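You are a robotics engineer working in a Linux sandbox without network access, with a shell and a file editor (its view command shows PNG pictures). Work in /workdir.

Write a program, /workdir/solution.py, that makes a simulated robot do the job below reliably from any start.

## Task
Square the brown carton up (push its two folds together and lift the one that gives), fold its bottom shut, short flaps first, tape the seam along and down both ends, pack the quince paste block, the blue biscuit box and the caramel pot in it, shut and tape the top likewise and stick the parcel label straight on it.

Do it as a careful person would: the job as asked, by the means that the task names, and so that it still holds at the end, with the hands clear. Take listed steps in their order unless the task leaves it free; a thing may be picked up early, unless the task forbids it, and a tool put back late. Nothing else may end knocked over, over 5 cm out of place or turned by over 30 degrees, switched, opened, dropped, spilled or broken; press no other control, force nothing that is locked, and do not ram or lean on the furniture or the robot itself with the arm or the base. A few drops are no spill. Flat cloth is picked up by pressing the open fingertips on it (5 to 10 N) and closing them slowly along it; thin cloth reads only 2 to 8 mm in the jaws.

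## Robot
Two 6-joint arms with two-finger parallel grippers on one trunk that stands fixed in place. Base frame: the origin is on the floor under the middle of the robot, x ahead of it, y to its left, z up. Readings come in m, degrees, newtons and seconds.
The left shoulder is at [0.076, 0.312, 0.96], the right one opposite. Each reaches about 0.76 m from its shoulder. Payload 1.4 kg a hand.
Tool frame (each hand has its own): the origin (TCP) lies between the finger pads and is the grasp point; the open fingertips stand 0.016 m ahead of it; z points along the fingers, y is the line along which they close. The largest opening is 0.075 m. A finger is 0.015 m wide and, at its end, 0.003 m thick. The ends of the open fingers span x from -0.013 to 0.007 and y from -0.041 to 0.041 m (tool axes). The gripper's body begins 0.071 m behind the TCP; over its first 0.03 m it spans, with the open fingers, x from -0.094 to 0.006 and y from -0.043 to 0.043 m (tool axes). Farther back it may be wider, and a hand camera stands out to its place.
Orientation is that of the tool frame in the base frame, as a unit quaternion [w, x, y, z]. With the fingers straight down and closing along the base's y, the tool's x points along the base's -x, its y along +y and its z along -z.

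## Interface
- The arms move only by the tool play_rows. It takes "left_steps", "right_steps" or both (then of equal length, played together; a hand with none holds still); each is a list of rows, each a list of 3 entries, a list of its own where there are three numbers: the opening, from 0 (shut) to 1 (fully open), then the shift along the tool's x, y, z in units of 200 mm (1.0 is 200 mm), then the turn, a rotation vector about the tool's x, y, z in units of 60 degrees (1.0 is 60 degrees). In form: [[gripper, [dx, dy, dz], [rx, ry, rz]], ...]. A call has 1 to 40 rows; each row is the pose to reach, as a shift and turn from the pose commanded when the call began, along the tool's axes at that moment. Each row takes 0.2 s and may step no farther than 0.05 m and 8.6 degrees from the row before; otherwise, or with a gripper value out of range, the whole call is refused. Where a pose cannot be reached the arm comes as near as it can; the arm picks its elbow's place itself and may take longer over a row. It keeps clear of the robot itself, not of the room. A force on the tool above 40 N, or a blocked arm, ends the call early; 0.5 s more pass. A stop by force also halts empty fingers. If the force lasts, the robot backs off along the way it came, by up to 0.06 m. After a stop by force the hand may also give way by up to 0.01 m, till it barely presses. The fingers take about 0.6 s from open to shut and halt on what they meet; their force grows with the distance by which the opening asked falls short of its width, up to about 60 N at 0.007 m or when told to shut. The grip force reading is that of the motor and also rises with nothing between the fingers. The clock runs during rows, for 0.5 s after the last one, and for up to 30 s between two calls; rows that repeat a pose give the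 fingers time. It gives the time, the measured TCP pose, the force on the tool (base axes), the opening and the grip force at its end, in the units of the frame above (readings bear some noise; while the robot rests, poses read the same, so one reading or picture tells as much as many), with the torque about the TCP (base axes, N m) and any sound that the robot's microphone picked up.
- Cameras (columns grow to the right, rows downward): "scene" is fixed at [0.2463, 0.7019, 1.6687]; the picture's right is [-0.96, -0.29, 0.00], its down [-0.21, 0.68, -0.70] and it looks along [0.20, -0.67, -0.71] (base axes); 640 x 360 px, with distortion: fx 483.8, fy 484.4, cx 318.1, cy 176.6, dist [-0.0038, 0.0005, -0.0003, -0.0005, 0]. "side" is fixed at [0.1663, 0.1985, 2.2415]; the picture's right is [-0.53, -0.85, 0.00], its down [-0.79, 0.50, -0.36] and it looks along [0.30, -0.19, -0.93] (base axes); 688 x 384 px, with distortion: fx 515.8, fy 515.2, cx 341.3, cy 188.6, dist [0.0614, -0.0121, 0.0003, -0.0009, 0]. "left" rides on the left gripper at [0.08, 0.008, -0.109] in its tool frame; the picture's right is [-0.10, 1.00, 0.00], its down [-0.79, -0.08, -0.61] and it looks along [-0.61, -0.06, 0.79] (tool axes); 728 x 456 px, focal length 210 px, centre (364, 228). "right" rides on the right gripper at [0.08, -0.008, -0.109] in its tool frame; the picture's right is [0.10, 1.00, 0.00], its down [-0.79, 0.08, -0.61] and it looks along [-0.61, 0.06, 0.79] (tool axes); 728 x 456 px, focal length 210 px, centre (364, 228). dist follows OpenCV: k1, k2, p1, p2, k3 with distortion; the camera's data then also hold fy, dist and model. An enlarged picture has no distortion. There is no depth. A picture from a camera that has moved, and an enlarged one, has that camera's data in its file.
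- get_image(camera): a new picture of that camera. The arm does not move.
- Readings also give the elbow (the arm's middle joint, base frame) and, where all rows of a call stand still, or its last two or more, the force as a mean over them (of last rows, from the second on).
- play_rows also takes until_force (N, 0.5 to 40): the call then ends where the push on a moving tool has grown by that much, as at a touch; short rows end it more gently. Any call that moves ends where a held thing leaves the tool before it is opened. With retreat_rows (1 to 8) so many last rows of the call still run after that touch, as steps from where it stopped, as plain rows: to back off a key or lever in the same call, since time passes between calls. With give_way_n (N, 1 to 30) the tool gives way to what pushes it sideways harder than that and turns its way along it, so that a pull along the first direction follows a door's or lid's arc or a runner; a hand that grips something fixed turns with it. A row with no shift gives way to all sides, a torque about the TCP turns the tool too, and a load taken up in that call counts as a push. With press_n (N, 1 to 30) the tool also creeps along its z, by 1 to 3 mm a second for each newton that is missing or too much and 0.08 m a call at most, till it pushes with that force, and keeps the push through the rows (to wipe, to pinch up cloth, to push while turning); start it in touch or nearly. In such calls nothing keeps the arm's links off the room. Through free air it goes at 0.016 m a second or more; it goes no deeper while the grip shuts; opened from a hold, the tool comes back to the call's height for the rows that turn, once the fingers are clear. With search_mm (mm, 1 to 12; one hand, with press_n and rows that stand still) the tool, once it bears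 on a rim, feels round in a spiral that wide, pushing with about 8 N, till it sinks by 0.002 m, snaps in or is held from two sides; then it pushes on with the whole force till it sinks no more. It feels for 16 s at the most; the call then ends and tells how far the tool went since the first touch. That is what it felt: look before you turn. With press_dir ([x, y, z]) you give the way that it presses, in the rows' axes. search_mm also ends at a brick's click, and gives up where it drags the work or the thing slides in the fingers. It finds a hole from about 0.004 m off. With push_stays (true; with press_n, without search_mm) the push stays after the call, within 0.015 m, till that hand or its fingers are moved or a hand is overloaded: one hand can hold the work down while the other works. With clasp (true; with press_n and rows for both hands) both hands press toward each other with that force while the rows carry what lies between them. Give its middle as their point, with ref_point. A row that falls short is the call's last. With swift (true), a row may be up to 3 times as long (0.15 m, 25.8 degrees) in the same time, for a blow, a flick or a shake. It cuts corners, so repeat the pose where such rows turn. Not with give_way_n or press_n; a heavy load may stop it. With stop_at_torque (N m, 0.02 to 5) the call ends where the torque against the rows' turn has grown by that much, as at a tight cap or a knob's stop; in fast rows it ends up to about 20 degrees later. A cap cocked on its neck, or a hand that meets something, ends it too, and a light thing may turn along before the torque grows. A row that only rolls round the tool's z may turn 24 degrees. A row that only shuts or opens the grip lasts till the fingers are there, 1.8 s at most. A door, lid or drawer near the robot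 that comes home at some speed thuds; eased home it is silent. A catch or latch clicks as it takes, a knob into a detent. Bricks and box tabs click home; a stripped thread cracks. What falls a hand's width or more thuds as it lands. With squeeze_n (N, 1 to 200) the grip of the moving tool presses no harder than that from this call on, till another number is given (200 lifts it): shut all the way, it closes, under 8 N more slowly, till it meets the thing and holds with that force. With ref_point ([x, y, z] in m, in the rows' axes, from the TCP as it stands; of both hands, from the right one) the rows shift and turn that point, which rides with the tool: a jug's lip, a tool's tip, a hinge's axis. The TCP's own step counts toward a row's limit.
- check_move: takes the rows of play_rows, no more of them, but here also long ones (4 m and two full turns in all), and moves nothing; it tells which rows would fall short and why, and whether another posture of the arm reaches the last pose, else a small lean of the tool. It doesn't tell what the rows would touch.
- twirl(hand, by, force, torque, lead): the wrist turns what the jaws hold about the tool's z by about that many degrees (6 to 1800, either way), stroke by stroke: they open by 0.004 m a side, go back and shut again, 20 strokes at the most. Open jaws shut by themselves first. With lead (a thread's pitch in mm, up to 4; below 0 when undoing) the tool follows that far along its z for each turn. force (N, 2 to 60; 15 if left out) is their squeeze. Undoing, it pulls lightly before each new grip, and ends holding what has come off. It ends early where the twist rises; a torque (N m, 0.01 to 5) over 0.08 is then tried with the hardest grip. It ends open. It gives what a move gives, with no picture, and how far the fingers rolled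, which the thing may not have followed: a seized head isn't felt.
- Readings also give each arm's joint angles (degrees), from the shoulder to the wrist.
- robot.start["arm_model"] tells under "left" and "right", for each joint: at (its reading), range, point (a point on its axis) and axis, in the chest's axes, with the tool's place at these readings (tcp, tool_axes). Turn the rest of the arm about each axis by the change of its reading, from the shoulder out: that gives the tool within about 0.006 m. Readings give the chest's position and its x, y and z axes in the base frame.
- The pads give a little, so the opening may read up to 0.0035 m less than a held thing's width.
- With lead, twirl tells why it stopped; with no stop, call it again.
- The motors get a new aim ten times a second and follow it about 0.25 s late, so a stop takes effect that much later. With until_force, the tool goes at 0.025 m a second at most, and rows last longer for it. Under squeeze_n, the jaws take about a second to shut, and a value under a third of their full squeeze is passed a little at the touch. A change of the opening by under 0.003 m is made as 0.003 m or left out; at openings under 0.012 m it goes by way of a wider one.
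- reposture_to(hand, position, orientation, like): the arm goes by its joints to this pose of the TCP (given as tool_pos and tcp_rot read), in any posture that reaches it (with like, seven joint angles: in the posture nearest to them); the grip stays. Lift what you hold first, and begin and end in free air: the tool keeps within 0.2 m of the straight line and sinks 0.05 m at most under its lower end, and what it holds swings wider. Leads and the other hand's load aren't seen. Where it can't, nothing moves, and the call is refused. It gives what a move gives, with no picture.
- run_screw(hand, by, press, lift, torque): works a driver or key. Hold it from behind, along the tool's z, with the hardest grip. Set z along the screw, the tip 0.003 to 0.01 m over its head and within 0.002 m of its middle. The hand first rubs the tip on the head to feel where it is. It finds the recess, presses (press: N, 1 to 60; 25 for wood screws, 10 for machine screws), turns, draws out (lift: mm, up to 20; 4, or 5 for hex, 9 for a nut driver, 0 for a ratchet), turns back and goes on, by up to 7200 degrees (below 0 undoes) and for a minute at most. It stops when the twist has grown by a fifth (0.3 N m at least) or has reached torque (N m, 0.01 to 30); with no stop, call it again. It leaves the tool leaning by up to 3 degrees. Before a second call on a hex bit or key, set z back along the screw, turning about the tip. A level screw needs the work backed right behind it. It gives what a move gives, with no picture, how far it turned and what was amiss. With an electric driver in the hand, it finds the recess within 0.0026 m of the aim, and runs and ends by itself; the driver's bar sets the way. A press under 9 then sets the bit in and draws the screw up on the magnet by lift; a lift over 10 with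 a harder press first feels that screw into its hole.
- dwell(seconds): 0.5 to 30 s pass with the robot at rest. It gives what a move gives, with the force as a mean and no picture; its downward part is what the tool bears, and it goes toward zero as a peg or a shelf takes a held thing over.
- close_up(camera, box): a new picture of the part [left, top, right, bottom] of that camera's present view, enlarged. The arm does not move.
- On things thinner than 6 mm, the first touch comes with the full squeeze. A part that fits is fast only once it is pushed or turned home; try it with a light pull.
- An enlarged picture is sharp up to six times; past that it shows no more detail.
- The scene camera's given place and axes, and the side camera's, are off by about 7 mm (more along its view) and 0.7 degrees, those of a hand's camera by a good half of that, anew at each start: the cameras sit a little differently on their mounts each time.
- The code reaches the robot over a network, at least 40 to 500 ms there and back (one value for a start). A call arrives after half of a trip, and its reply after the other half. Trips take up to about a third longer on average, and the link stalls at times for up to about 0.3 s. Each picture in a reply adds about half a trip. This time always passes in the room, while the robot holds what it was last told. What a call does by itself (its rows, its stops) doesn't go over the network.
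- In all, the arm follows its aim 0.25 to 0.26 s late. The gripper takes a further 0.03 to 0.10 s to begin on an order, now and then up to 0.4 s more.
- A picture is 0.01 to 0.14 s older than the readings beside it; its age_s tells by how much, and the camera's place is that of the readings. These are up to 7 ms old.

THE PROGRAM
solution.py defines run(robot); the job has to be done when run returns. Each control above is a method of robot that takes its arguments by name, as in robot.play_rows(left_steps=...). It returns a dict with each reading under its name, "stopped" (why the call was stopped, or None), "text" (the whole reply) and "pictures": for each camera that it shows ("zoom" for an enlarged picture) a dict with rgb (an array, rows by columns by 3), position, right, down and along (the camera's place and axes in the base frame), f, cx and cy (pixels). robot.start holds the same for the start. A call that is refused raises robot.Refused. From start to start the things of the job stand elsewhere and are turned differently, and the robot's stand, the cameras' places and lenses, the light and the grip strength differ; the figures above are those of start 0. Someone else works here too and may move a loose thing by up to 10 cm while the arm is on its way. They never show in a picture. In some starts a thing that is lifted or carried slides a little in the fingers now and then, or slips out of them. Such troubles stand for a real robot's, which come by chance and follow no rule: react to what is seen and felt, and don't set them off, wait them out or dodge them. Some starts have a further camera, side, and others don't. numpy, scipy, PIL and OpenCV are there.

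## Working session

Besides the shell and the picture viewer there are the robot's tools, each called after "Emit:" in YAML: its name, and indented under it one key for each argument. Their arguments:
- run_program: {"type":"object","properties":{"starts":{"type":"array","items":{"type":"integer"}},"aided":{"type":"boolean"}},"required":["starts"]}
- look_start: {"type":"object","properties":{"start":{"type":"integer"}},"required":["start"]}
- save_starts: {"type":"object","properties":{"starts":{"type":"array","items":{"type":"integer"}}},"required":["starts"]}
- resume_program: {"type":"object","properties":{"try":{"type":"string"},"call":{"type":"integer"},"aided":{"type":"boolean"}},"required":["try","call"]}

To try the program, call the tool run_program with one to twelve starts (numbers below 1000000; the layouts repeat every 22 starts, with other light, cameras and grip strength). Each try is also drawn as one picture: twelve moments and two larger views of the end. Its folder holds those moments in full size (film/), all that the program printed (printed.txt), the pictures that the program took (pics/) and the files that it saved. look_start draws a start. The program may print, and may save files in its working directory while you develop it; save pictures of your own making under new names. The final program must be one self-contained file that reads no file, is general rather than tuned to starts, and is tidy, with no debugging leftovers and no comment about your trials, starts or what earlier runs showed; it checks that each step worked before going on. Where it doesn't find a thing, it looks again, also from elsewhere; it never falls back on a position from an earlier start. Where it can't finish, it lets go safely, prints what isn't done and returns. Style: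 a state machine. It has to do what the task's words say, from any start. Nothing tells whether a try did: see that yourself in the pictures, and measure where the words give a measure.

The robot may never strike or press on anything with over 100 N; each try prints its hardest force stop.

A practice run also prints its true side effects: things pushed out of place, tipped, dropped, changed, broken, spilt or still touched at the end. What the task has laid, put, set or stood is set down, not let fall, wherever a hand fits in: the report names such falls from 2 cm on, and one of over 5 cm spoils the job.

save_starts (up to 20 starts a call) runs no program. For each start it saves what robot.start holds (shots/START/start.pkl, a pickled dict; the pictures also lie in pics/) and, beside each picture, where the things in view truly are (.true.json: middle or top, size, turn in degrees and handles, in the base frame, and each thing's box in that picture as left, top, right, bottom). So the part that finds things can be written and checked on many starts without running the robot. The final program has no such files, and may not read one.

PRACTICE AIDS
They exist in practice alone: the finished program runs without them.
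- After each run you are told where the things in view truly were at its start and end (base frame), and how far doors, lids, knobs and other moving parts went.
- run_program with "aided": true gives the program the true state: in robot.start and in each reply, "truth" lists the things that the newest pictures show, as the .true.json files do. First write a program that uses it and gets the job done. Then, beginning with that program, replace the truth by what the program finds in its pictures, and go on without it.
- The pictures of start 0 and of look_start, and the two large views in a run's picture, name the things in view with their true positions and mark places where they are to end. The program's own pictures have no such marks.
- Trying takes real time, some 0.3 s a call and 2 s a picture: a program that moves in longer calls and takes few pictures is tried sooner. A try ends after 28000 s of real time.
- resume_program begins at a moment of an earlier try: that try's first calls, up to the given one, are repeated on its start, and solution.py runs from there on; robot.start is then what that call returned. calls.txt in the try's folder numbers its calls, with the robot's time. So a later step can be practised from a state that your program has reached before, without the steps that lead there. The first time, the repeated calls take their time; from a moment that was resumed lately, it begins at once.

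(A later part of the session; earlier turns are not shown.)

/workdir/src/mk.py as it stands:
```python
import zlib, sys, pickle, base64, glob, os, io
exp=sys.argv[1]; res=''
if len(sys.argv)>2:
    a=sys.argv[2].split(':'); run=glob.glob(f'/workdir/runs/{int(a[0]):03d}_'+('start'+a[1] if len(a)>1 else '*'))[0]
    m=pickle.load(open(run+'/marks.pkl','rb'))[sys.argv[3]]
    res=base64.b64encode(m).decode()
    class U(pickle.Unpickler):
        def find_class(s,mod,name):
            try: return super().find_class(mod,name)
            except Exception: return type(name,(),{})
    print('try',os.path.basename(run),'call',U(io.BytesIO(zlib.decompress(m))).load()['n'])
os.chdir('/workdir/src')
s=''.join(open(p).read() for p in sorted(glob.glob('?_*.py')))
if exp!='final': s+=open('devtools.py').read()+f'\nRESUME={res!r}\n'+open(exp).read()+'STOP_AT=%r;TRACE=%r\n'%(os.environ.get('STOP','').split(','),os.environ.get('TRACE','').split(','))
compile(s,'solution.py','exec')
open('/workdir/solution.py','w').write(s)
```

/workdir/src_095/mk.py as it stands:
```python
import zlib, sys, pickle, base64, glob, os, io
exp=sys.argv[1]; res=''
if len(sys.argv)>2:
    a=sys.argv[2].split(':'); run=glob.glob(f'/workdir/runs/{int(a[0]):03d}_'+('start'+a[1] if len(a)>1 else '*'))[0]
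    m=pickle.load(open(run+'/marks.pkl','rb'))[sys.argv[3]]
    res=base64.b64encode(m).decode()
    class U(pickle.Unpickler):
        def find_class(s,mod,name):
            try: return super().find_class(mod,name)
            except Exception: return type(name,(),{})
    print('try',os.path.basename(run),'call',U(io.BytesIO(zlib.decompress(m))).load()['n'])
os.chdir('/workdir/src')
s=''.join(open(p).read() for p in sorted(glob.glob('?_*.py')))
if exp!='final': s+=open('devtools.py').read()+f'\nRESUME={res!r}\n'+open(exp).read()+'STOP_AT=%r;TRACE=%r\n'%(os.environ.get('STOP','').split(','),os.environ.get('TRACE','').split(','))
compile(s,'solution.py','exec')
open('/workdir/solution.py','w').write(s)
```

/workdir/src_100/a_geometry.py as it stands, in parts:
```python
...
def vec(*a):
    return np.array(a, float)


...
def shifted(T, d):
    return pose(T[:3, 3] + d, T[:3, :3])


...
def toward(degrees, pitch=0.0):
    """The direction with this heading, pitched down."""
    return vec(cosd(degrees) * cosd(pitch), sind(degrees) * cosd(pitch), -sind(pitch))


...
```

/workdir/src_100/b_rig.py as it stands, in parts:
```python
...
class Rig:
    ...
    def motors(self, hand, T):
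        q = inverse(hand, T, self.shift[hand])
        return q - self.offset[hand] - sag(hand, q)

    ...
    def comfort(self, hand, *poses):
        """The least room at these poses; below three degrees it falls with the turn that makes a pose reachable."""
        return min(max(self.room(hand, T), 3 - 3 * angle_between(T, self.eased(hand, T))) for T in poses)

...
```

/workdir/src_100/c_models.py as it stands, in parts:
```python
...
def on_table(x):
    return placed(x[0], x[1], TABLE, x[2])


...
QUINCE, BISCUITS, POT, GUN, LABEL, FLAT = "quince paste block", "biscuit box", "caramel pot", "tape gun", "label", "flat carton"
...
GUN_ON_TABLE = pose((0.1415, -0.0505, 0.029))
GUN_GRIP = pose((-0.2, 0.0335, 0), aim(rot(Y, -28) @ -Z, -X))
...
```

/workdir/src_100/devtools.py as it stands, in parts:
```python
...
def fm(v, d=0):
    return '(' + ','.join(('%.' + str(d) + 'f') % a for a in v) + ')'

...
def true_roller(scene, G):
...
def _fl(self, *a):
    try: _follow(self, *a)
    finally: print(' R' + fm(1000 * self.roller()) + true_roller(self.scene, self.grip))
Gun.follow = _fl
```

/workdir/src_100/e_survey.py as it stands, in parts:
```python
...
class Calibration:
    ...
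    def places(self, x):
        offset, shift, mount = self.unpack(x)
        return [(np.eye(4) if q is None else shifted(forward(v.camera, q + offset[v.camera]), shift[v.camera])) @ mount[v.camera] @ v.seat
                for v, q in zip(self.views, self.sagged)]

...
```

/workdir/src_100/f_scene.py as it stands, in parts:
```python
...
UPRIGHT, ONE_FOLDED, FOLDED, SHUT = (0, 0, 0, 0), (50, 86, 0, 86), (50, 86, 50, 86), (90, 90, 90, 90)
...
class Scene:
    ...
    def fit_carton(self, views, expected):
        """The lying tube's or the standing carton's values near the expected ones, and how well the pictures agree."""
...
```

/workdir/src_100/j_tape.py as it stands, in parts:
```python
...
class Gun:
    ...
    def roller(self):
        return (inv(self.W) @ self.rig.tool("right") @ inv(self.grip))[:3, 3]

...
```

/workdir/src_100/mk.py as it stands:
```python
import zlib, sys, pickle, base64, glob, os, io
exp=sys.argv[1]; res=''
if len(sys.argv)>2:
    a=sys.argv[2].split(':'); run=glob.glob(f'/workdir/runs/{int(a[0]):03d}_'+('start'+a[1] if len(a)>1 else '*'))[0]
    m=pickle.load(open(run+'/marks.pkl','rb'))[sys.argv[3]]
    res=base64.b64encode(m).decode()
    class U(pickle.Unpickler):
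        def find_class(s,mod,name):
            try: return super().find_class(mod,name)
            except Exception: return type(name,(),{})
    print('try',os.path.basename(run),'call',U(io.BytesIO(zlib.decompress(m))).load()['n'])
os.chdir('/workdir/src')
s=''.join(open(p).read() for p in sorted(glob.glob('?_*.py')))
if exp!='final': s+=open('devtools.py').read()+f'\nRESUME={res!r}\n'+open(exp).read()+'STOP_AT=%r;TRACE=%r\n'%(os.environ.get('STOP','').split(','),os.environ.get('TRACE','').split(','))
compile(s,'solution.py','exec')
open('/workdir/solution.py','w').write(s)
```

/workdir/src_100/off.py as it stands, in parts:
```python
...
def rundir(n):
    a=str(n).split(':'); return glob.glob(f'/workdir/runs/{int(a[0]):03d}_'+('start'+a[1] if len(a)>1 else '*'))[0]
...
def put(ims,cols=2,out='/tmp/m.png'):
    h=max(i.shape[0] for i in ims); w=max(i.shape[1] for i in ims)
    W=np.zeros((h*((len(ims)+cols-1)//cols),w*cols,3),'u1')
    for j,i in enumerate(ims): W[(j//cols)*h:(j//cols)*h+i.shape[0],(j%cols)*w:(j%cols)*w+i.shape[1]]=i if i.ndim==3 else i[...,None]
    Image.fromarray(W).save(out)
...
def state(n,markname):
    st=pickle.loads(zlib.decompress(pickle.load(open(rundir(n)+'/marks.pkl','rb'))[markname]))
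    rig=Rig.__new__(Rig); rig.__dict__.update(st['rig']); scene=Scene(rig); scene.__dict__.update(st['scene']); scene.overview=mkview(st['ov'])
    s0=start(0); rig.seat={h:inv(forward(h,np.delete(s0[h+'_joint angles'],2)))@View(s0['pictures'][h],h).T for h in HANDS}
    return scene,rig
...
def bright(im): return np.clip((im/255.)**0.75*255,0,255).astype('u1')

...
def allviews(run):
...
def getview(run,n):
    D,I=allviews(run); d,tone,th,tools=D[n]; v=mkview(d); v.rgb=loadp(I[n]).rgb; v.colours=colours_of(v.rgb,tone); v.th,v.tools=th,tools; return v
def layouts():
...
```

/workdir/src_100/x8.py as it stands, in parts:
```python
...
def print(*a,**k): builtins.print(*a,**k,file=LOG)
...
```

```bash
cd /workdir/runs; grep -h -A1 "^   101:" 09[0-9]_*/log.txt 100_*/log.txt | grep tube | awk '{print $2}' | tr '\n' ' '; echo; sed -n '/MARK second_flap/,/MARK tape22/p' 100_start75/log.txt | cut -c1-180 | grep -v "^$" | head -14; cd ../src; cat > /tmp/a.py <<'E'
exec(open('/workdir/src/off.py').read())
D,I=allviews('100:75'); last=None
for n,(d,tone,th,tools) in D.items():
    for k in th:
        if 'gun' in k:
            s=fm(1000*vec(*th[k]['centre']))+str(th[k]['yaw'])
            if last!=s: print('  ',n,k,s); last=s
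for mk in [k for k in pickle.load(open(rundir('100:75')+'/marks.pkl','rb')) if k.startswith('tape')][:2]:
    scene,rig=state('100:75',mk); p=scene.places[GUN]; T=on_table(p)@GUN_ON_TABLE@GUN_GRIP
    print(mk,fm(p*(1000,1000,1)),fm(1000*T[:3,3]),fm(rig.motors('right',T)),rig.comfort('right',T),fm(rig.offset['right']))
for n,(r,mk) in layouts().items():
    scene,rig=state(r,mk); p=scene.places[GUN]; T=on_table(p)@GUN_ON_TABLE@GUN_GRIP
    print(n,fm(p*(1000,1000,1)),'%.0f'%rig.comfort('right',T),'%.0f'%min(rig.comfort('right',shifted(T,.1*toward(a))) for a in range(0,360,30)),end='; ')
E
python3 /tmp/a.py; sed -n '/^# The gun.s own frame/,/^def hand_balls/p' c_models.py
```

```text
(469,-88,1,92) (480,-59,-1,93) (466,-96,2,92) (461,-84,3,92) (420,-63,2,93) (465,-98,3,92) (416,-55,-5,92) (460,-71,-1,93) (476,-38,1,92) (482,-69,5,92) (454,-86,1,93) (456,-73,3,93) (462,-82,-2,92) (470,-92,7,93) (472,-96,1,93) (467,-71,-1,92) (435,-100,2,93) (443,-71,3,93) (468,-67,-3,93) (461,-64,3,93) (432,-87,2,93) (458,-79,-1,94) (481,-77,0,94) (475,-55,4,92) (455,-85,-0,93) (469,-86,6,93) (470,-94,2,93) (469,-90,1,93) (469,-98,-1,93) (471,-95,3,92) (459,-12,1,83) (462,-96,3,93) (468,-66,2,92) (459,-79,2,93) (470,-53,5,92) (450,-87,-3,92) (458,-76,0,93) 
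MARK second_flap179 t299
   spot (0.45,-0.28,-26.00) -2.8
   confirm (-0,1,0) 0.78
slid (1,1,3)
   box (457,-283,-28,90,48,87,50,87) e (-2,-3,0,-1,-0,-3,1,-2)  a0.82
   (wide search 1)
MARK tape208 t354
   at trouble L p(333,271,1061) e(3,0,1) 0.2d F(2,1,3) o35.7 | R p(316,-341,1097) e(-0,0,-2) 0.3d F(0,1,-2) o13.6
 T: sq89.8 bb=48 fb=50 ft=2 lb=87 rb=87 p(457,-283,861) x(-0.00,-0.00,-1.00) y(0.88,-0.47,-0.00)
tape: the tape gun can't be taken where it is
   taped (0.0,0.0,0.0,0.0,0.0,0.0,0.0,0.0,0.0,0.0,0.0,0.0)
   box (457,-283,-28,90,48,87,50,87) e (-4,-3,0,-0,1,-5,-0,-4)  a0.85
   (wide search 1)
MARK tape225 t390
   21 red tape gun (612,-648,769)24.0
tape208 (608,-648,25) (562,-688,769) (-42,86,-44,68,61,-61) -43.634706246516345 (1,0,1,-0,3,-3)
tape225 (608,-648,25) (562,-688,769) (-42,86,-44,68,61,-61) -43.634706246516345 (1,0,1,-0,3,-3)
0 (628,-499,11) 36 -41; 1 (537,-493,10) 71 27; 2 (564,-683,-3) 2 -67; 3 (560,-662,17) -17 -86; 4 (572,-597,-8) 43 -28; 5 (555,-644,34) -28 -96; 6 (575,-478,15) 56 -9; 7 (537,-528,-14) 60 11; 8 (699,-506,5) -16 -96; 9 (608,-648,25) -44 -125; 10 (507,-499,-4) 66 39; 11 (533,-531,27) 42 -24; 12 (490,-663,-9) 50 -16; 13 (512,-461,11) 72 40; 14 (513,-566,11) 58 -4; 15 (590,-515,8) 48 -22; 16 (562,-561,12) 43 -27; 17 (596,-492,7) 49 -18; 18 (546,-591,5) 43 -26; 19 (464,-466,10) 64 38; 20 (458,-506,5) 61 36; 21 (543,-506,-3) 71 26; # The gun's own frame lies in the middle of the roller: x from the handle to the roller, y toward the blade.

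ROLLER = 0.012
GUN_ON_TABLE = pose((0.1415, -0.0505, 0.029))
GUN_GRIP = pose((-0.2, 0.0335, 0), aim(rot(Y, -28) @ -Z, -X))
HANDLE_END = np.array([vec(-0.274, 0.0325, 0) + np.multiply(corner, vec(0.0185, 0.006, 0.013) + 0.0054 * unit(way))
                       for corner in itertools.product((-1, 1), repeat=3) for way in itertools.product((0, 1), repeat=3) if any(way)])
ROLL_RIM = np.array([(-0.109 - 0.055 * cosd(a), 0.058 + 0.055 * sind(a), -0.0215) for a in np.linspace(25, 50, 9)])


def gun_at(x, z, rise):
    """The gun upright over the seam, in the rim frame; its handle rises from the way to the near end."""
    handle = sind(rise) * Z - cosd(rise) * X
    return pose((x, 0, z), np.column_stack([-handle, cross(Y, handle), -Y]))



# ---- clearances


def hand_balls(width):
```

```bash
cd /workdir/src; python3 - <<'E'
s=open('devtools.py').read()
s=s.replace("finally: print(' R' + fm(1000 * self.roller()) + true_roller(self.scene, self.grip))","finally:\n        try: print(' R' + fm(1000 * self.roller()) + true_roller(self.scene, self.grip))\n        except Exception: print(' R?')")
open('devtools.py','w').write(s)
E
grep -n -B3 -A4 "R?" devtools.py | head -20; cat > /tmp/a.py <<'E'
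exec(open('/workdir/src/off.py').read())
for r,mk,ns in (('100:68','place168',None),('100:68','spread181',None),('100:68','place240',None),('97:32','spread197',None)):
    scene,rig=state(r,mk); n=int(re.findall(r'\d+',mk)[0]); D,I=allviews(r); V=[getview(r,k) for k in sorted(D) if k<=n][-3:] if 0 else [getview(r,k) for k in [k for k in sorted(D) if k<=n][-3:]]
    for flaps in (UPRIGHT,(0,50,0,50),(22,80,0,84),ONE_FOLDED):
        x,a=scene.fit_carton(V,vec(*scene.box[:4],*flaps)); print(mk,fm(x[4:]),'%.2f'%a,end=' | ')
    print()
E
python3 /tmp/a.py; sed -n '/MARK spread/,/MARK second/p' ../runs/100_start37/log.txt | grep -v confirm | head; STOP=place,spread,second_flap,first_flaps TRACE=first_flaps,split python3 mk.py x8.py 100:68 first_flaps141
```

```text
165-    try: _follow(self, *a)
166-    finally:
167-        try: print(' R' + fm(1000 * self.roller()) + true_roller(self.scene, self.grip))
168:        except Exception: print(' R?')
169-Gun.follow = _fl
place168 (13,3,1,1) 0.87 | place168 (13,50,1,61) 0.80 | place168 (15,80,1,84) 0.79 | place168 (23,86,1,86) 0.76 | 
spread181 (9,3,0,1) 0.87 | spread181 (10,50,1,43) 0.84 | spread181 (14,80,6,84) 0.85 | spread181 (23,86,4,86) 0.82 | 
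place240 (14,1,-0,3) 0.87 | place240 (16,50,0,50) 0.83 | place240 (22,80,0,84) 0.79 | place240 (23,86,-0,86) 0.76 | 
spread197 (19,10,-0,0) 0.78 | spread197 (23,49,-0,51) 0.90 | spread197 (24,80,-0,84) 0.90 | spread197 (37,86,-1,86) 0.88 | 
MARK spread381 t652
   box (425,10,89,90,-2,-38,-5,-36) e (-3,-2,0,0,1,3,0,2)  a0.95
   goods c(-64,-6,-72)y33 t0 b(29,-3,-75)y-0 t3 q(22,-1,-37)y1 t3
MARK first_flaps393 t668
   shorts (5,-9)
   box (410,15,92,90,32,84,-5,85) e (-4,-2,0,0,-0,2,0,-1)  a0.95
   goods c(-64,-6,-72)y33 t0 b(29,-2,-75)y0 t3 q(21,-1,-37)y0 t3
MARK first_flaps418 t722
   box (410,15,91,90,49,86,-5,87) e (-4,-2,0,0,-0,-0,1,-0)  a0.94
   goods c(-64,-5,-72)y33 t0 b(29,-2,-75)y-0 t3 q(21,-1,-37)y-0 t3
try 100_start68 call 141
```

Emit:
resume_program:
  try: "100_start68"
  call: 141
  aided: true

```text
start 68: the program ran to its end; ended at 339 s after 82 calls; force stops 0; side effects: none; picture: runs/101_start68/film.png
truly, at the start (base frame, m): brown carton middle [0.492, -0.266, 0.742], turned -84.0 degrees; quince paste block middle [0.4, -0.07, 0.758], turned 143.0 degrees; brown carton inside top [0.448, -0.271, 0.813], turned -84.0 degrees; blue biscuit box middle [0.526, 0.034, 0.761], turned -80.0 degrees; caramel pot middle [0.39, 0.123, 0.764], turned -27.0 degrees; parcel label middle [0.659, -0.113, 0.815], turned -70.0 degrees; brown carton left bottom flap middle [0.407, -0.24, 0.748], turned to 0.0 degrees (shut 90.0, open 0.0); brown carton front bottom flap middle [0.407, -0.275, 0.742], turned to 0.0 degrees (shut 90.0, open 0.0); brown carton left wall middle [0.488, -0.231, 0.748], turned to 2.0 degrees (shut 90.0, open 0.0); brown carton back bottom flap middle [0.422, -0.415, 0.751], turned to 0.0 degrees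 (shut 90.0, open 0.0); brown carton right bottom flap middle [0.43, -0.449, 0.744], turned to -0.0 degrees (shut 90.0, open 0.0); brown carton back wall middle [0.508, -0.405, 0.751], turned to 178.0 degrees (shut 90.0, open 0.0); brown carton left top flap middle [0.57, -0.222, 0.748], turned to 0.0 degrees (shut 90.0, open 0.0); brown carton front top flap middle [0.578, -0.256, 0.742], turned to 0.0 degrees (shut 90.0, open 0.0); brown carton right wall middle [0.512, -0.44, 0.744], turned to 2.0 degrees (shut 90.0, open 0.0); brown carton back top flap middle [0.594, -0.395, 0.751], turned to 0.0 degrees (shut 90.0, open 0.0)
truly, at the end (base frame, m): brown carton middle [0.35, 0.008, 0.861], turned -92.0 degrees; quince paste block middle [0.678, 0.261, 0.758], turned 180.0 degrees; brown carton inside top [0.422, 0.005, 0.906], turned -92.0 degrees; blue biscuit box middle [0.436, 0.254, 0.761], turned -1.0 degrees; caramel pot middle [0.54, 0.259, 0.764], turned 108.0 degrees; parcel label middle [0.659, -0.113, 0.815], turned -70.0 degrees; brown carton left bottom flap middle [0.425, 0.076, 0.91], turned to 86.7 degrees (shut 90.0, open 0.0); brown carton left wall middle [0.426, 0.112, 0.861], turned to 89.9 degrees (shut 90.0, open 0.0); brown carton front bottom flap middle [0.351, 0.008, 0.948], turned to 0.3 degrees (shut 90.0, open 0.0); brown carton back bottom flap middle [0.466, 0.004, 0.935], turned to 50.5 degrees (shut 90.0, open 0.0); brown carton left top flap middle [0.426, 0.111, 0.779], turned to 1.1 degrees (shut 90.0, open 0.0); brown carton right bottom flap middle [0.42, -0.066, 0.91], turned to 86.8 degrees (shut 90.0, open 0.0); brown carton right wall middle [0.419, -0.102, 0.861], turned to 89.9 degrees (shut 90.0, open 0.0); brown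 carton back wall middle [0.494, 0.003, 0.861], turned to 90.1 degrees (shut 90.0, open 0.0); brown carton front top flap middle [0.351, 0.008, 0.775], turned to 0.4 degrees (shut 90.0, open 0.0); brown carton right top flap middle [0.418, -0.102, 0.779], turned to -0.0 degrees (shut 90.0, open 0.0)
truly, parts that move: brown carton left bottom flap turns from 90 (shut) to 0 (open) degrees: 0 at the start, 0 to 117.6 on the way, 86.7 at the end; brown carton front bottom flap turns from 90 (shut) to 0 (open) degrees: 0 at the start, 0 to 0.5 on the way, 0.3 at the end; brown carton left wall turns from 90 (shut) to 0 (open) degrees: 2 at the start, 2 to 135 on the way, 89.9 at the end; brown carton back bottom flap turns from 90 (shut) to 0 (open) degrees: 0 at the start, -11.8 to 90.3 on the way, 50.5 at the end; brown carton right bottom flap turns from 90 (shut) to 0 (open) degrees: -0 at the start, -0 to 117.7 on the way, 86.8 at the end; brown carton back wall turns from 90 (shut) to 0 (open) degrees: 178 at the start, 45 to 178 on the way, 90.1 at the end; brown carton left top flap turns from 90 (shut) to 0 (open) degrees: 0 at the start, 0 to 3.5 on the way, 1.1 at the end; brown carton front top flap turns from 90 (shut) to 0 (open) degrees: 0 at the start, -0.4 to 3.7 on the way, 0.4 at the end
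first_flaps
['squared']
```

```bash
cd /workdir/src; cat ../runs/101_start68/log.txt | cut -c1-130 | tail -32
```

```text
  @161 (427,8,90,90,-0,32,0,32) tilt0 l(89,-73,43)o75 r(-85,-71,42)o74 (0,6,3)
  @163 (427,8,90,90,-0,46,0,44) tilt0 l(82,-73,38)o75 r(-79,-71,38)o74 (2,6,3)
  @165 (427,8,90,90,-0,61,0,58) tilt0 l(75,-73,30)o75 r(-73,-71,30)o74 (4,5,4)
  @167 (427,8,90,90,-0,75,0,75) tilt0 l(71,-73,22)o75 r(-69,-71,23)o74 (1,4,3)
  @169 (427,8,90,90,-0,90,0,89) tilt0 l(62,-70,12)o75 r(-62,-69,13)o74 (3,0,4)
  @171 (427,8,91,90,-0,105,0,105) tilt0 l(62,-68,-2)o75 r(-63,-69,1)o74 (-2,-1,3)
  @173 (427,8,91,90,-0,118,0,118) tilt0 l(68,-69,-13)o75 r(-68,-69,-9)o74 (-1,-0,5)
   shorts (-13,-9)
  @175 (432,8,90,90,12,111,0,111) tilt0 l(61,-60,-6)o50 r(-61,-63,-2)o50 (-2,1,6)
  @177 (432,8,90,90,43,98,0,98) tilt0 l(61,-63,2)o15 r(-62,-65,3)o15 (-2,0,6)
  @179 (432,8,90,90,52,98,0,89) tilt0 l(60,-63,1)o15 r(-61,-65,5)o3 (1,1,6)
  @181 (432,8,90,90,52,98,0,90) tilt0 l(60,-63,1)o15 r(-61,-65,5)o3 (0,0,6)
  @183 (431,8,90,90,52,87,0,90) tilt0 l(66,-49,12)o20 r(-61,-65,5)o3 (0,-0,-1)
  @185 (431,8,90,90,52,87,0,90) tilt0 l(135,-35,25)o20 r(-61,-65,5)o3 (2,1,-1)
  @187 (431,8,90,90,52,87,0,90) tilt0 l(135,-40,78)o36 r(-61,-65,5)o3 (-5,-1,-1)
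  @189 (431,8,90,90,52,87,0,90) tilt0 l(31,-11,80)o36 r(-61,-65,5)o3 (0,0,-0)
  @191 (431,8,90,90,52,87,0,90) tilt0 l(30,-11,51)o36 r(-61,-65,5)o3 (1,0,1)
  @193 (431,8,90,90,52,87,0,90) tilt0 l(30,-13,37)o36 r(-61,-65,5)o3 (1,1,2)
  @195 (430,8,91,90,52,87,0,90) tilt0 l(31,-21,35)o24 r(-61,-65,5)o3 (4,0,4)
  @197 (430,8,91,90,53,87,0,90) tilt0 l(29,-19,33)o21 r(-61,-66,5)o3 (-1,0,8)
  @199 (427,8,91,90,53,87,0,95) tilt0 l(29,-19,33)o22 r(-61,-70,8)o19 (2,-1,7)
  @201 (417,5,88,90,53,87,0,87) tilt0 l(31,-20,33)o22 r(-129,-49,26)o20 (1,-1,8)
  @203 (417,5,88,90,53,87,0,87) tilt0 l(31,-20,33)o22 r(-134,-55,80)o20 (2,-1,9)
  @205 (419,5,88,90,64,88,0,88) tilt0 l(29,-14,25)o22 r(-134,-54,81)o20 (5,-1,9)
  @207 (419,5,88,90,80,89,0,89) tilt0 l(30,-9,10)o22 r(-134,-53,81)o20 (2,-2,8)
  @209 (420,5,88,90,90,90,0,90) tilt0 l(34,-2,1)o30 r(-134,-53,81)o20 (-2,-1,9)
  @211 (422,5,88,90,90,90,0,90) tilt0 l(33,-3,5)o30 r(-134,-50,81)o20 (-4,1,14)
  @214 (423,5,88,90,71,88,0,88) tilt0 l(29,-8,19)o36 r(-134,-49,81)o20 (1,-0,2)
  @216 (422,5,88,90,53,87,0,87) tilt0 l(32,-13,34)o36 r(-134,-49,81)o20 (-4,1,-1)
  @218 (422,5,88,90,50,87,0,87) tilt0 l(32,-17,99)o36 r(-134,-49,81)o20 (-4,1,-2)
   box (422,5,88,90,50,87,0,87) e (-4,2,0,1,-0,-1,4,-1)  a0.95
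MARK second_flap223 t338
```

```bash
cd /workdir/src; STOP=place,spread,second_flap,first_flaps TRACE=first_flaps python3 mk.py x8.py 100:68 first_flaps141
```

```text
try 100_start68 call 141
```

Emit:
resume_program:
  try: "100_start68"
  call: 141
  aided: true

```text
start 68: the program ran to its end; ended at 312 s after 38 calls; force stops 0; side effects: none; picture: runs/102_start68/film.png
truly, at the start (base frame, m): brown carton middle [0.492, -0.266, 0.742], turned -84.0 degrees; quince paste block middle [0.4, -0.07, 0.758], turned 143.0 degrees; brown carton inside top [0.448, -0.271, 0.813], turned -84.0 degrees; blue biscuit box middle [0.526, 0.034, 0.761], turned -80.0 degrees; caramel pot middle [0.39, 0.123, 0.764], turned -27.0 degrees; parcel label middle [0.659, -0.113, 0.815], turned -70.0 degrees; brown carton left bottom flap middle [0.407, -0.24, 0.748], turned to 0.0 degrees (shut 90.0, open 0.0); brown carton front bottom flap middle [0.407, -0.275, 0.742], turned to 0.0 degrees (shut 90.0, open 0.0); brown carton left wall middle [0.488, -0.231, 0.748], turned to 2.0 degrees (shut 90.0, open 0.0); brown carton back bottom flap middle [0.422, -0.415, 0.751], turned to 0.0 degrees (shut 90.0, open 0.0); brown carton right bottom flap middle [0.43, -0.449, 0.744], turned to -0.0 degrees (shut 90.0, open 0.0); brown carton back wall middle [0.508, -0.405, 0.751], turned to 178.0 degrees (shut 90.0, open 0.0); brown carton left top flap middle [0.57, -0.222, 0.748], turned to 0.0 degrees (shut 90.0, open 0.0); brown carton front top flap middle [0.578, -0.256, 0.742], turned to 0.0 degrees (shut 90.0, open 0.0); brown carton right wall middle [0.512, -0.44, 0.744], turned to 2.0 degrees (shut 90.0, open 0.0); brown carton back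 top flap middle [0.594, -0.395, 0.751], turned to 0.0 degrees (shut 90.0, open 0.0)
truly, at the end (base frame, m): brown carton middle [0.352, 0.007, 0.861], turned -92.0 degrees; quince paste block middle [0.678, 0.261, 0.758], turned 180.0 degrees; brown carton inside top [0.424, 0.005, 0.906], turned -92.0 degrees; blue biscuit box middle [0.436, 0.254, 0.761], turned -1.0 degrees; caramel pot middle [0.54, 0.259, 0.764], turned 108.0 degrees; parcel label middle [0.659, -0.113, 0.815], turned -70.0 degrees; brown carton left bottom flap middle [0.426, 0.076, 0.91], turned to 86.5 degrees (shut 90.0, open 0.0); brown carton left wall middle [0.427, 0.111, 0.861], turned to 89.6 degrees (shut 90.0, open 0.0); brown carton front bottom flap middle [0.353, 0.007, 0.948], turned to 0.5 degrees (shut 90.0, open 0.0); brown carton back bottom flap middle [0.469, 0.003, 0.935], turned to 50.0 degrees (shut 90.0, open 0.0); brown carton left top flap middle [0.427, 0.111, 0.779], turned to 1.2 degrees (shut 90.0, open 0.0); brown carton right bottom flap middle [0.422, -0.067, 0.91], turned to 87.0 degrees (shut 90.0, open 0.0); brown carton right wall middle [0.421, -0.102, 0.861], turned to 89.6 degrees (shut 90.0, open 0.0); brown carton back wall middle [0.496, 0.002, 0.861], turned to 90.4 degrees (shut 90.0, open 0.0); brown carton front top flap middle [0.353, 0.007, 0.775], turned to 0.7 degrees (shut 90.0, open 0.0); brown carton right top flap middle [0.421, -0.102, 0.779], turned to -0.0 degrees (shut 90.0, open 0.0)
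truly, parts that move: brown carton left bottom flap turns from 90 (shut) to 0 (open) degrees: 0 at the start, 0 to 117.8 on the way, 86.5 at the end; brown carton front bottom flap turns from 90 (shut) to 0 (open) degrees: 0 at the start, 0 to 0.5 on the way, 0.5 at the end; brown carton left wall turns from 90 (shut) to 0 (open) degrees: 2 at the start, 2 to 89.9 on the way, 89.6 at the end; brown carton back bottom flap turns from 90 (shut) to 0 (open) degrees: 0 at the start, -0.1 to 90.3 on the way, 50 at the end; brown carton right bottom flap turns from 90 (shut) to 0 (open) degrees: -0 at the start, -0 to 117.8 on the way, 87 at the end; brown carton back wall turns from 90 (shut) to 0 (open) degrees: 178 at the start, 90.1 to 178 on the way, 90.4 at the end; brown carton left top flap turns from 90 (shut) to 0 (open) degrees: 0 at the start, 0 to 1.2 on the way, 1.2 at the end; brown carton front top flap turns from 90 (shut) to 0 (open) degrees: 0 at the start, 0 to 4.1 on the way, 0.7 at the end
first_flaps
['squared']
```

```bash
cd /workdir/src; cat ../runs/102_start68/log.txt | cut -c1-130 | tail -18
```

```text
   confirm (-1,-1,-0) 0.89
  @147 (426,5,90,90,-0,-0,0,-0) tilt0 l(145,-72,46)o75 r(-133,-74,48)o74 (-4,-1,-1)
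  @149 (426,5,90,90,-0,-0,0,-0) tilt0 l(143,-71,42)o75 r(-133,-72,43)o74 (0,-0,1)
  @151 (427,7,90,90,-0,118,0,118) tilt0 l(69,-70,-11)o75 r(-67,-71,-10)o74 (-2,-2,3)
   shorts (-11,-10)
  @153 (432,7,90,90,44,99,0,99) tilt0 l(62,-64,2)o15 r(-61,-65,3)o14 (1,0,5)
  @155 (431,7,90,91,52,99,0,90) tilt0 l(62,-64,2)o14 r(-61,-66,5)o3 (-1,0,7)
  @157 (431,7,90,91,52,99,0,90) tilt0 l(62,-64,2)o14 r(-61,-66,5)o3 (-0,1,6)
  @159 (431,7,90,90,52,87,0,90) tilt0 l(136,-34,25)o20 r(-61,-66,5)o3 (-3,-2,-1)
  @161 (431,7,90,90,52,87,0,90) tilt0 l(31,-12,53)o36 r(-61,-66,5)o3 (3,-0,1)
  @163 (431,7,90,90,52,87,0,90) tilt0 l(32,-12,49)o36 r(-61,-66,5)o3 (0,1,0)
  @165 (429,7,90,90,53,87,0,90) tilt0 l(32,-19,33)o22 r(-61,-66,5)o3 (0,2,7)
  @167 (427,7,90,90,54,87,0,96) tilt0 l(32,-19,33)o22 r(-61,-70,8)o19 (1,-0,8)
  @169 (418,5,88,90,54,87,0,87) tilt0 l(33,-20,33)o22 r(-134,-52,80)o20 (2,-1,9)
  @171 (423,5,88,90,90,90,0,90) tilt0 l(34,-3,5)o29 r(-135,-47,80)o20 (-3,2,13)
  @174 (424,5,88,90,50,86,0,87) tilt0 l(33,-16,100)o36 r(-135,-45,80)o20 (-3,2,-1)
   box (424,5,88,90,50,86,0,87) e (-4,1,-0,0,0,-1,3,-1)  a0.93
MARK second_flap179 t311
```

```bash
cd /workdir/runs/100_start57; ls film; sed -n 96,117p calls.txt | tr '\n' ';'; cd /workdir/src; python3 - <<'E'
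exec(open('/workdir/src/off.py').read())
fs=sorted(glob.glob('/workdir/runs/100_start57/film/*'))
put([bright(np.array(Image.open(f).convert('RGB'))) for f in fs[3:7]])
E
```

```text
00_0s.png
01_22s.png
02_44s.png
03_67s.png
04_94s.png
05_115s.png
06_159s.png
07_211s.png
08_263s.png
09_329s.png
10_398s.png
11_482s.png
96 148.2 s play_rows;97 148.5 s close_up;98 149.1 s get_image;99 149.6 s get_image;100 152.7 s play_rows;101 155.6 s play_rows;102 159.2 s play_rows;103 161.7 s play_rows;104 164.8 s play_rows;105 167.8 s play_rows;106 169.9 s play_rows;107 171.7 s play_rows;108 174.4 s play_rows;109 177.5 s play_rows;110 198.3 s dwell;111 203.4 s play_rows;112 206.0 s play_rows;113 206.4 s close_up;114 206.9 s get_image;115 207.4 s get_image;116 210.6 s play_rows;117 211.0 s close_up;
```

View /tmp/m.png

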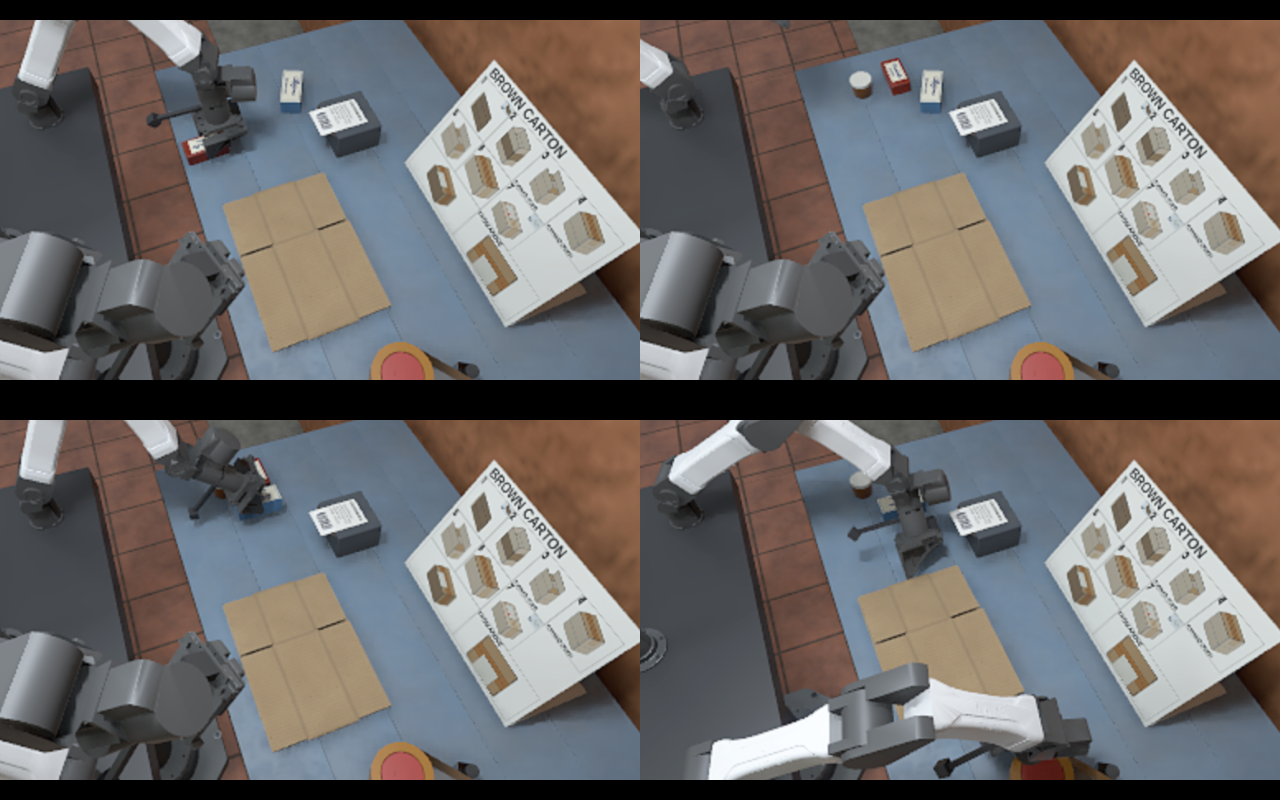

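```bash
cd /workdir/src; wc -c ?_*.py; cat z_job.py
```

```text
  7577 a_geometry.py
 11656 b_rig.py
  7874 c_models.py
  9908 d_vision.py
  4741 e_survey.py
  7429 f_scene.py
 16506 g_goods.py
  7498 h_square.py
 10031 i_flaps.py
 11142 j_tape.py
  7963 k_pack.py
  5602 l_label.py
  7044 z_job.py
114971 total


# ================================================================ the job


MILESTONES = ("squared", "bottom taped", *PACKING, "top taped", "labelled")
WITH_GOODS = ("clear", "bring", "pack", "recover")


class Job:
    """The state machine. A working state does one step; "inspect" then looks at the carton and names the next state."""

    def __init__(self, robot):
        self.rig = Rig(robot)
        self.scene = Scene(self.rig)
        self.done, self.spot = [], None
        self.tries = collections.Counter()

    def work(self, state="survey"):
        while state != "finished" and self.tried(state) < 6:
            self.tries[state, len(self.done)] += 1
            try:
                state = getattr(self, state)() or "inspect"
            except (Trouble, self.rig.robot.Refused) as trouble:
                print(f"{state}: {trouble}")
                self.let_go()
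                state = "survey" if state == "survey" else "recover" if state in WITH_GOODS else "inspect"
        missing = [f"{step} packed" if step in GOODS else step for step in MILESTONES if step not in self.done]
        print("The job is done." if state == "finished" else f"Given up at '{state}'. Not done: {', '.join(missing)}.")

    def tried(self, state):
        return self.tries[state, len(self.done)]

    def at_spot(self, state):
        """This state, or first the one that brings the folded carton to the spot for it."""
        return state if near(self.scene.box, self.spot, 0.027, 8) or self.tried("shove") > min(self.tried(state) + 2, 4) else "shove"

    def reach(self, milestone):
        if milestone not in self.done:
            self.done.append(milestone)

    def let_go(self):
        """Takes the hands off the work, the upper one first; what they carry goes back to its place."""
        rig = self.rig
        rig.wait(1)
        for h in sorted(HANDS, key=lambda h: -apply(rig.tool(h), WRIST_IN_TOOL)[2]):
            put_back = self.scene.put_back[h] if rig.opening(h) > 0.015 else None
            here = rig.tool(h)
            try:
                rig.cmd[h] = rig.order(h, here) if put_back else here
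                rig.sync(h)
                if put_back:
                    rig.move(h, rig.order(h, shifted(here, max(0.03, 1.0 - here[2, 3]) * Z)), step=0.015)
                    put_back()
                else:
                    rig.jaws(**{h: min(0.075, rig.opening(h) + 0.015)})
                    back = shifted(here @ pose(-0.06 * Z), 0.02 * Z)
                    rig.move(h, *[rig.eased(h, shifted(back, s * max(0.0, 1.02 - back[2, 3]) * Z)) for s in (0, 0.3, 0.6, 1)], step=0.015)
                self.scene.home(h)
            except (Trouble, rig.robot.Refused) as trouble:
                print(f"letting go: {trouble}")
            self.scene.put_back[h] = rig.load[h] = None

    # ---- states that look

    def survey(self):
        self.scene.survey(POSTURES)
        self.scene.home()
        for name in (*GOODS, GUN, LABEL):
            if name not in self.scene.places:
                self.scene.seek(name)
        return "clear"

    def inspect(self):
        scene = self.scene
        views = scene.find_carton()
        self.tries["inspect", len(self.done)] = 0
        if scene.box is None:
            if not all(out_of_way(scene, name, scene.places[name]) for name in GOODS):
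                return "clear"
            if 83 < scene.tube[3] < 98:
                return "stand"
            return "square" if near(scene.tube, opening_spot(scene), 0.025, 8) else "drag"
        self.reach("squared")
        end = "bottom" if scene.legs else "top"
        if scene.box[6] > 41:
            if f"{end} taped" not in self.done:
                if not (self.tried("tape") and taped(scene, views)):
                    return self.at_spot("tape")
                self.reach(f"{end} taped")
            if scene.gun_home is not None:
                return "return_gun"
            if scene.legs:
                return "turn"
            if not label_on_top(scene, views):
                self.spot = labelling_spot(scene)
                return self.at_spot("label")
            return "finished" if "labelled" in self.done else "smooth"
        if scene.box[4] > 41:
            return "second_flap"
        if not near(scene.box, packing_spot(scene), 0.025, 10):
            return "place"
        if not scene.legs and self.unpacked():
            if "flared" not in self.done:
                return "flare"
            name = self.unpacked()[0]
            return "bring" if name in scene.places and not ready(scene, name, scene.places[name]) else "pack"
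        barred = not scene.legs or max(scene.box[[4, 6]]) > 5 or self.tried("first_flaps")
        if barred and not half_folded(scene) and self.tried("spread") <= self.tried("first_flaps"):
            return "spread"
        return "first_flaps"

    def recover(self):
        """Finds the goods again. One that is gone from the table after the hand was over the open carton has fallen in."""
        scene = self.scene
        over_carton = not scene.legs and norm(self.rig.tool("left")[:2, 3] - scene.box[:2]) < 0.2
        for name in self.unpacked():
            try:
                scene.seek(name, ON_SIDE.get(name, name))
            except Trouble:
                if not over_carton or name != self.unpacked()[0]:
                    raise
                scene.places.pop(name, None)
        for name, look in ON_SIDE.items():
            if look in scene.places:
                lay_flat(scene, name)
                return "recover"
        return "inspect"

    # ---- states that work

    def clear(self):
        clear_table(self.scene)

    def drag(self):
        drag_flat(self.scene)

    def square(self):
        square_up(self.scene)

    def stand(self):
        stand_up(self.scene)

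    def place(self):
        shift_open_carton(self.scene, packing_spot(self.scene))

    def spread(self):
        spread_long_flaps(self.scene)

    def flare(self):
        flare_short_flaps(self.scene)
        self.reach("flared")

    def first_flaps(self):
        fold_first_flaps(self.scene)

    def second_flap(self):
        self.spot = taping_spot(self.scene)
        carry_by_flap(self.scene, self.spot, flap_pinch(self.scene.box[6]))
        fold_second_long_flap(self.scene)

    def shove(self):
        shove(self.scene, self.spot)

    def tape(self):
        tape_seam(self.scene)

    def return_gun(self):
        gun = Gun(self.scene)
        gun.fetch()
        gun.put_back()

    def turn(self):
        turn_over(self.scene)

    def unpacked(self):
        return [name for name in PACKING if name not in self.done]

    def bring(self):
        make_ready(self.scene, self.unpacked()[0])

    def pack(self):
        name = self.unpacked()[0]
        pack(self.scene, name)
        self.reach(name)

    def label(self):
        stick_label(self.scene)

    def smooth(self):
        smooth_label(self.scene)
        self.reach("labelled")


def run(robot):
    Job(robot).work()
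```

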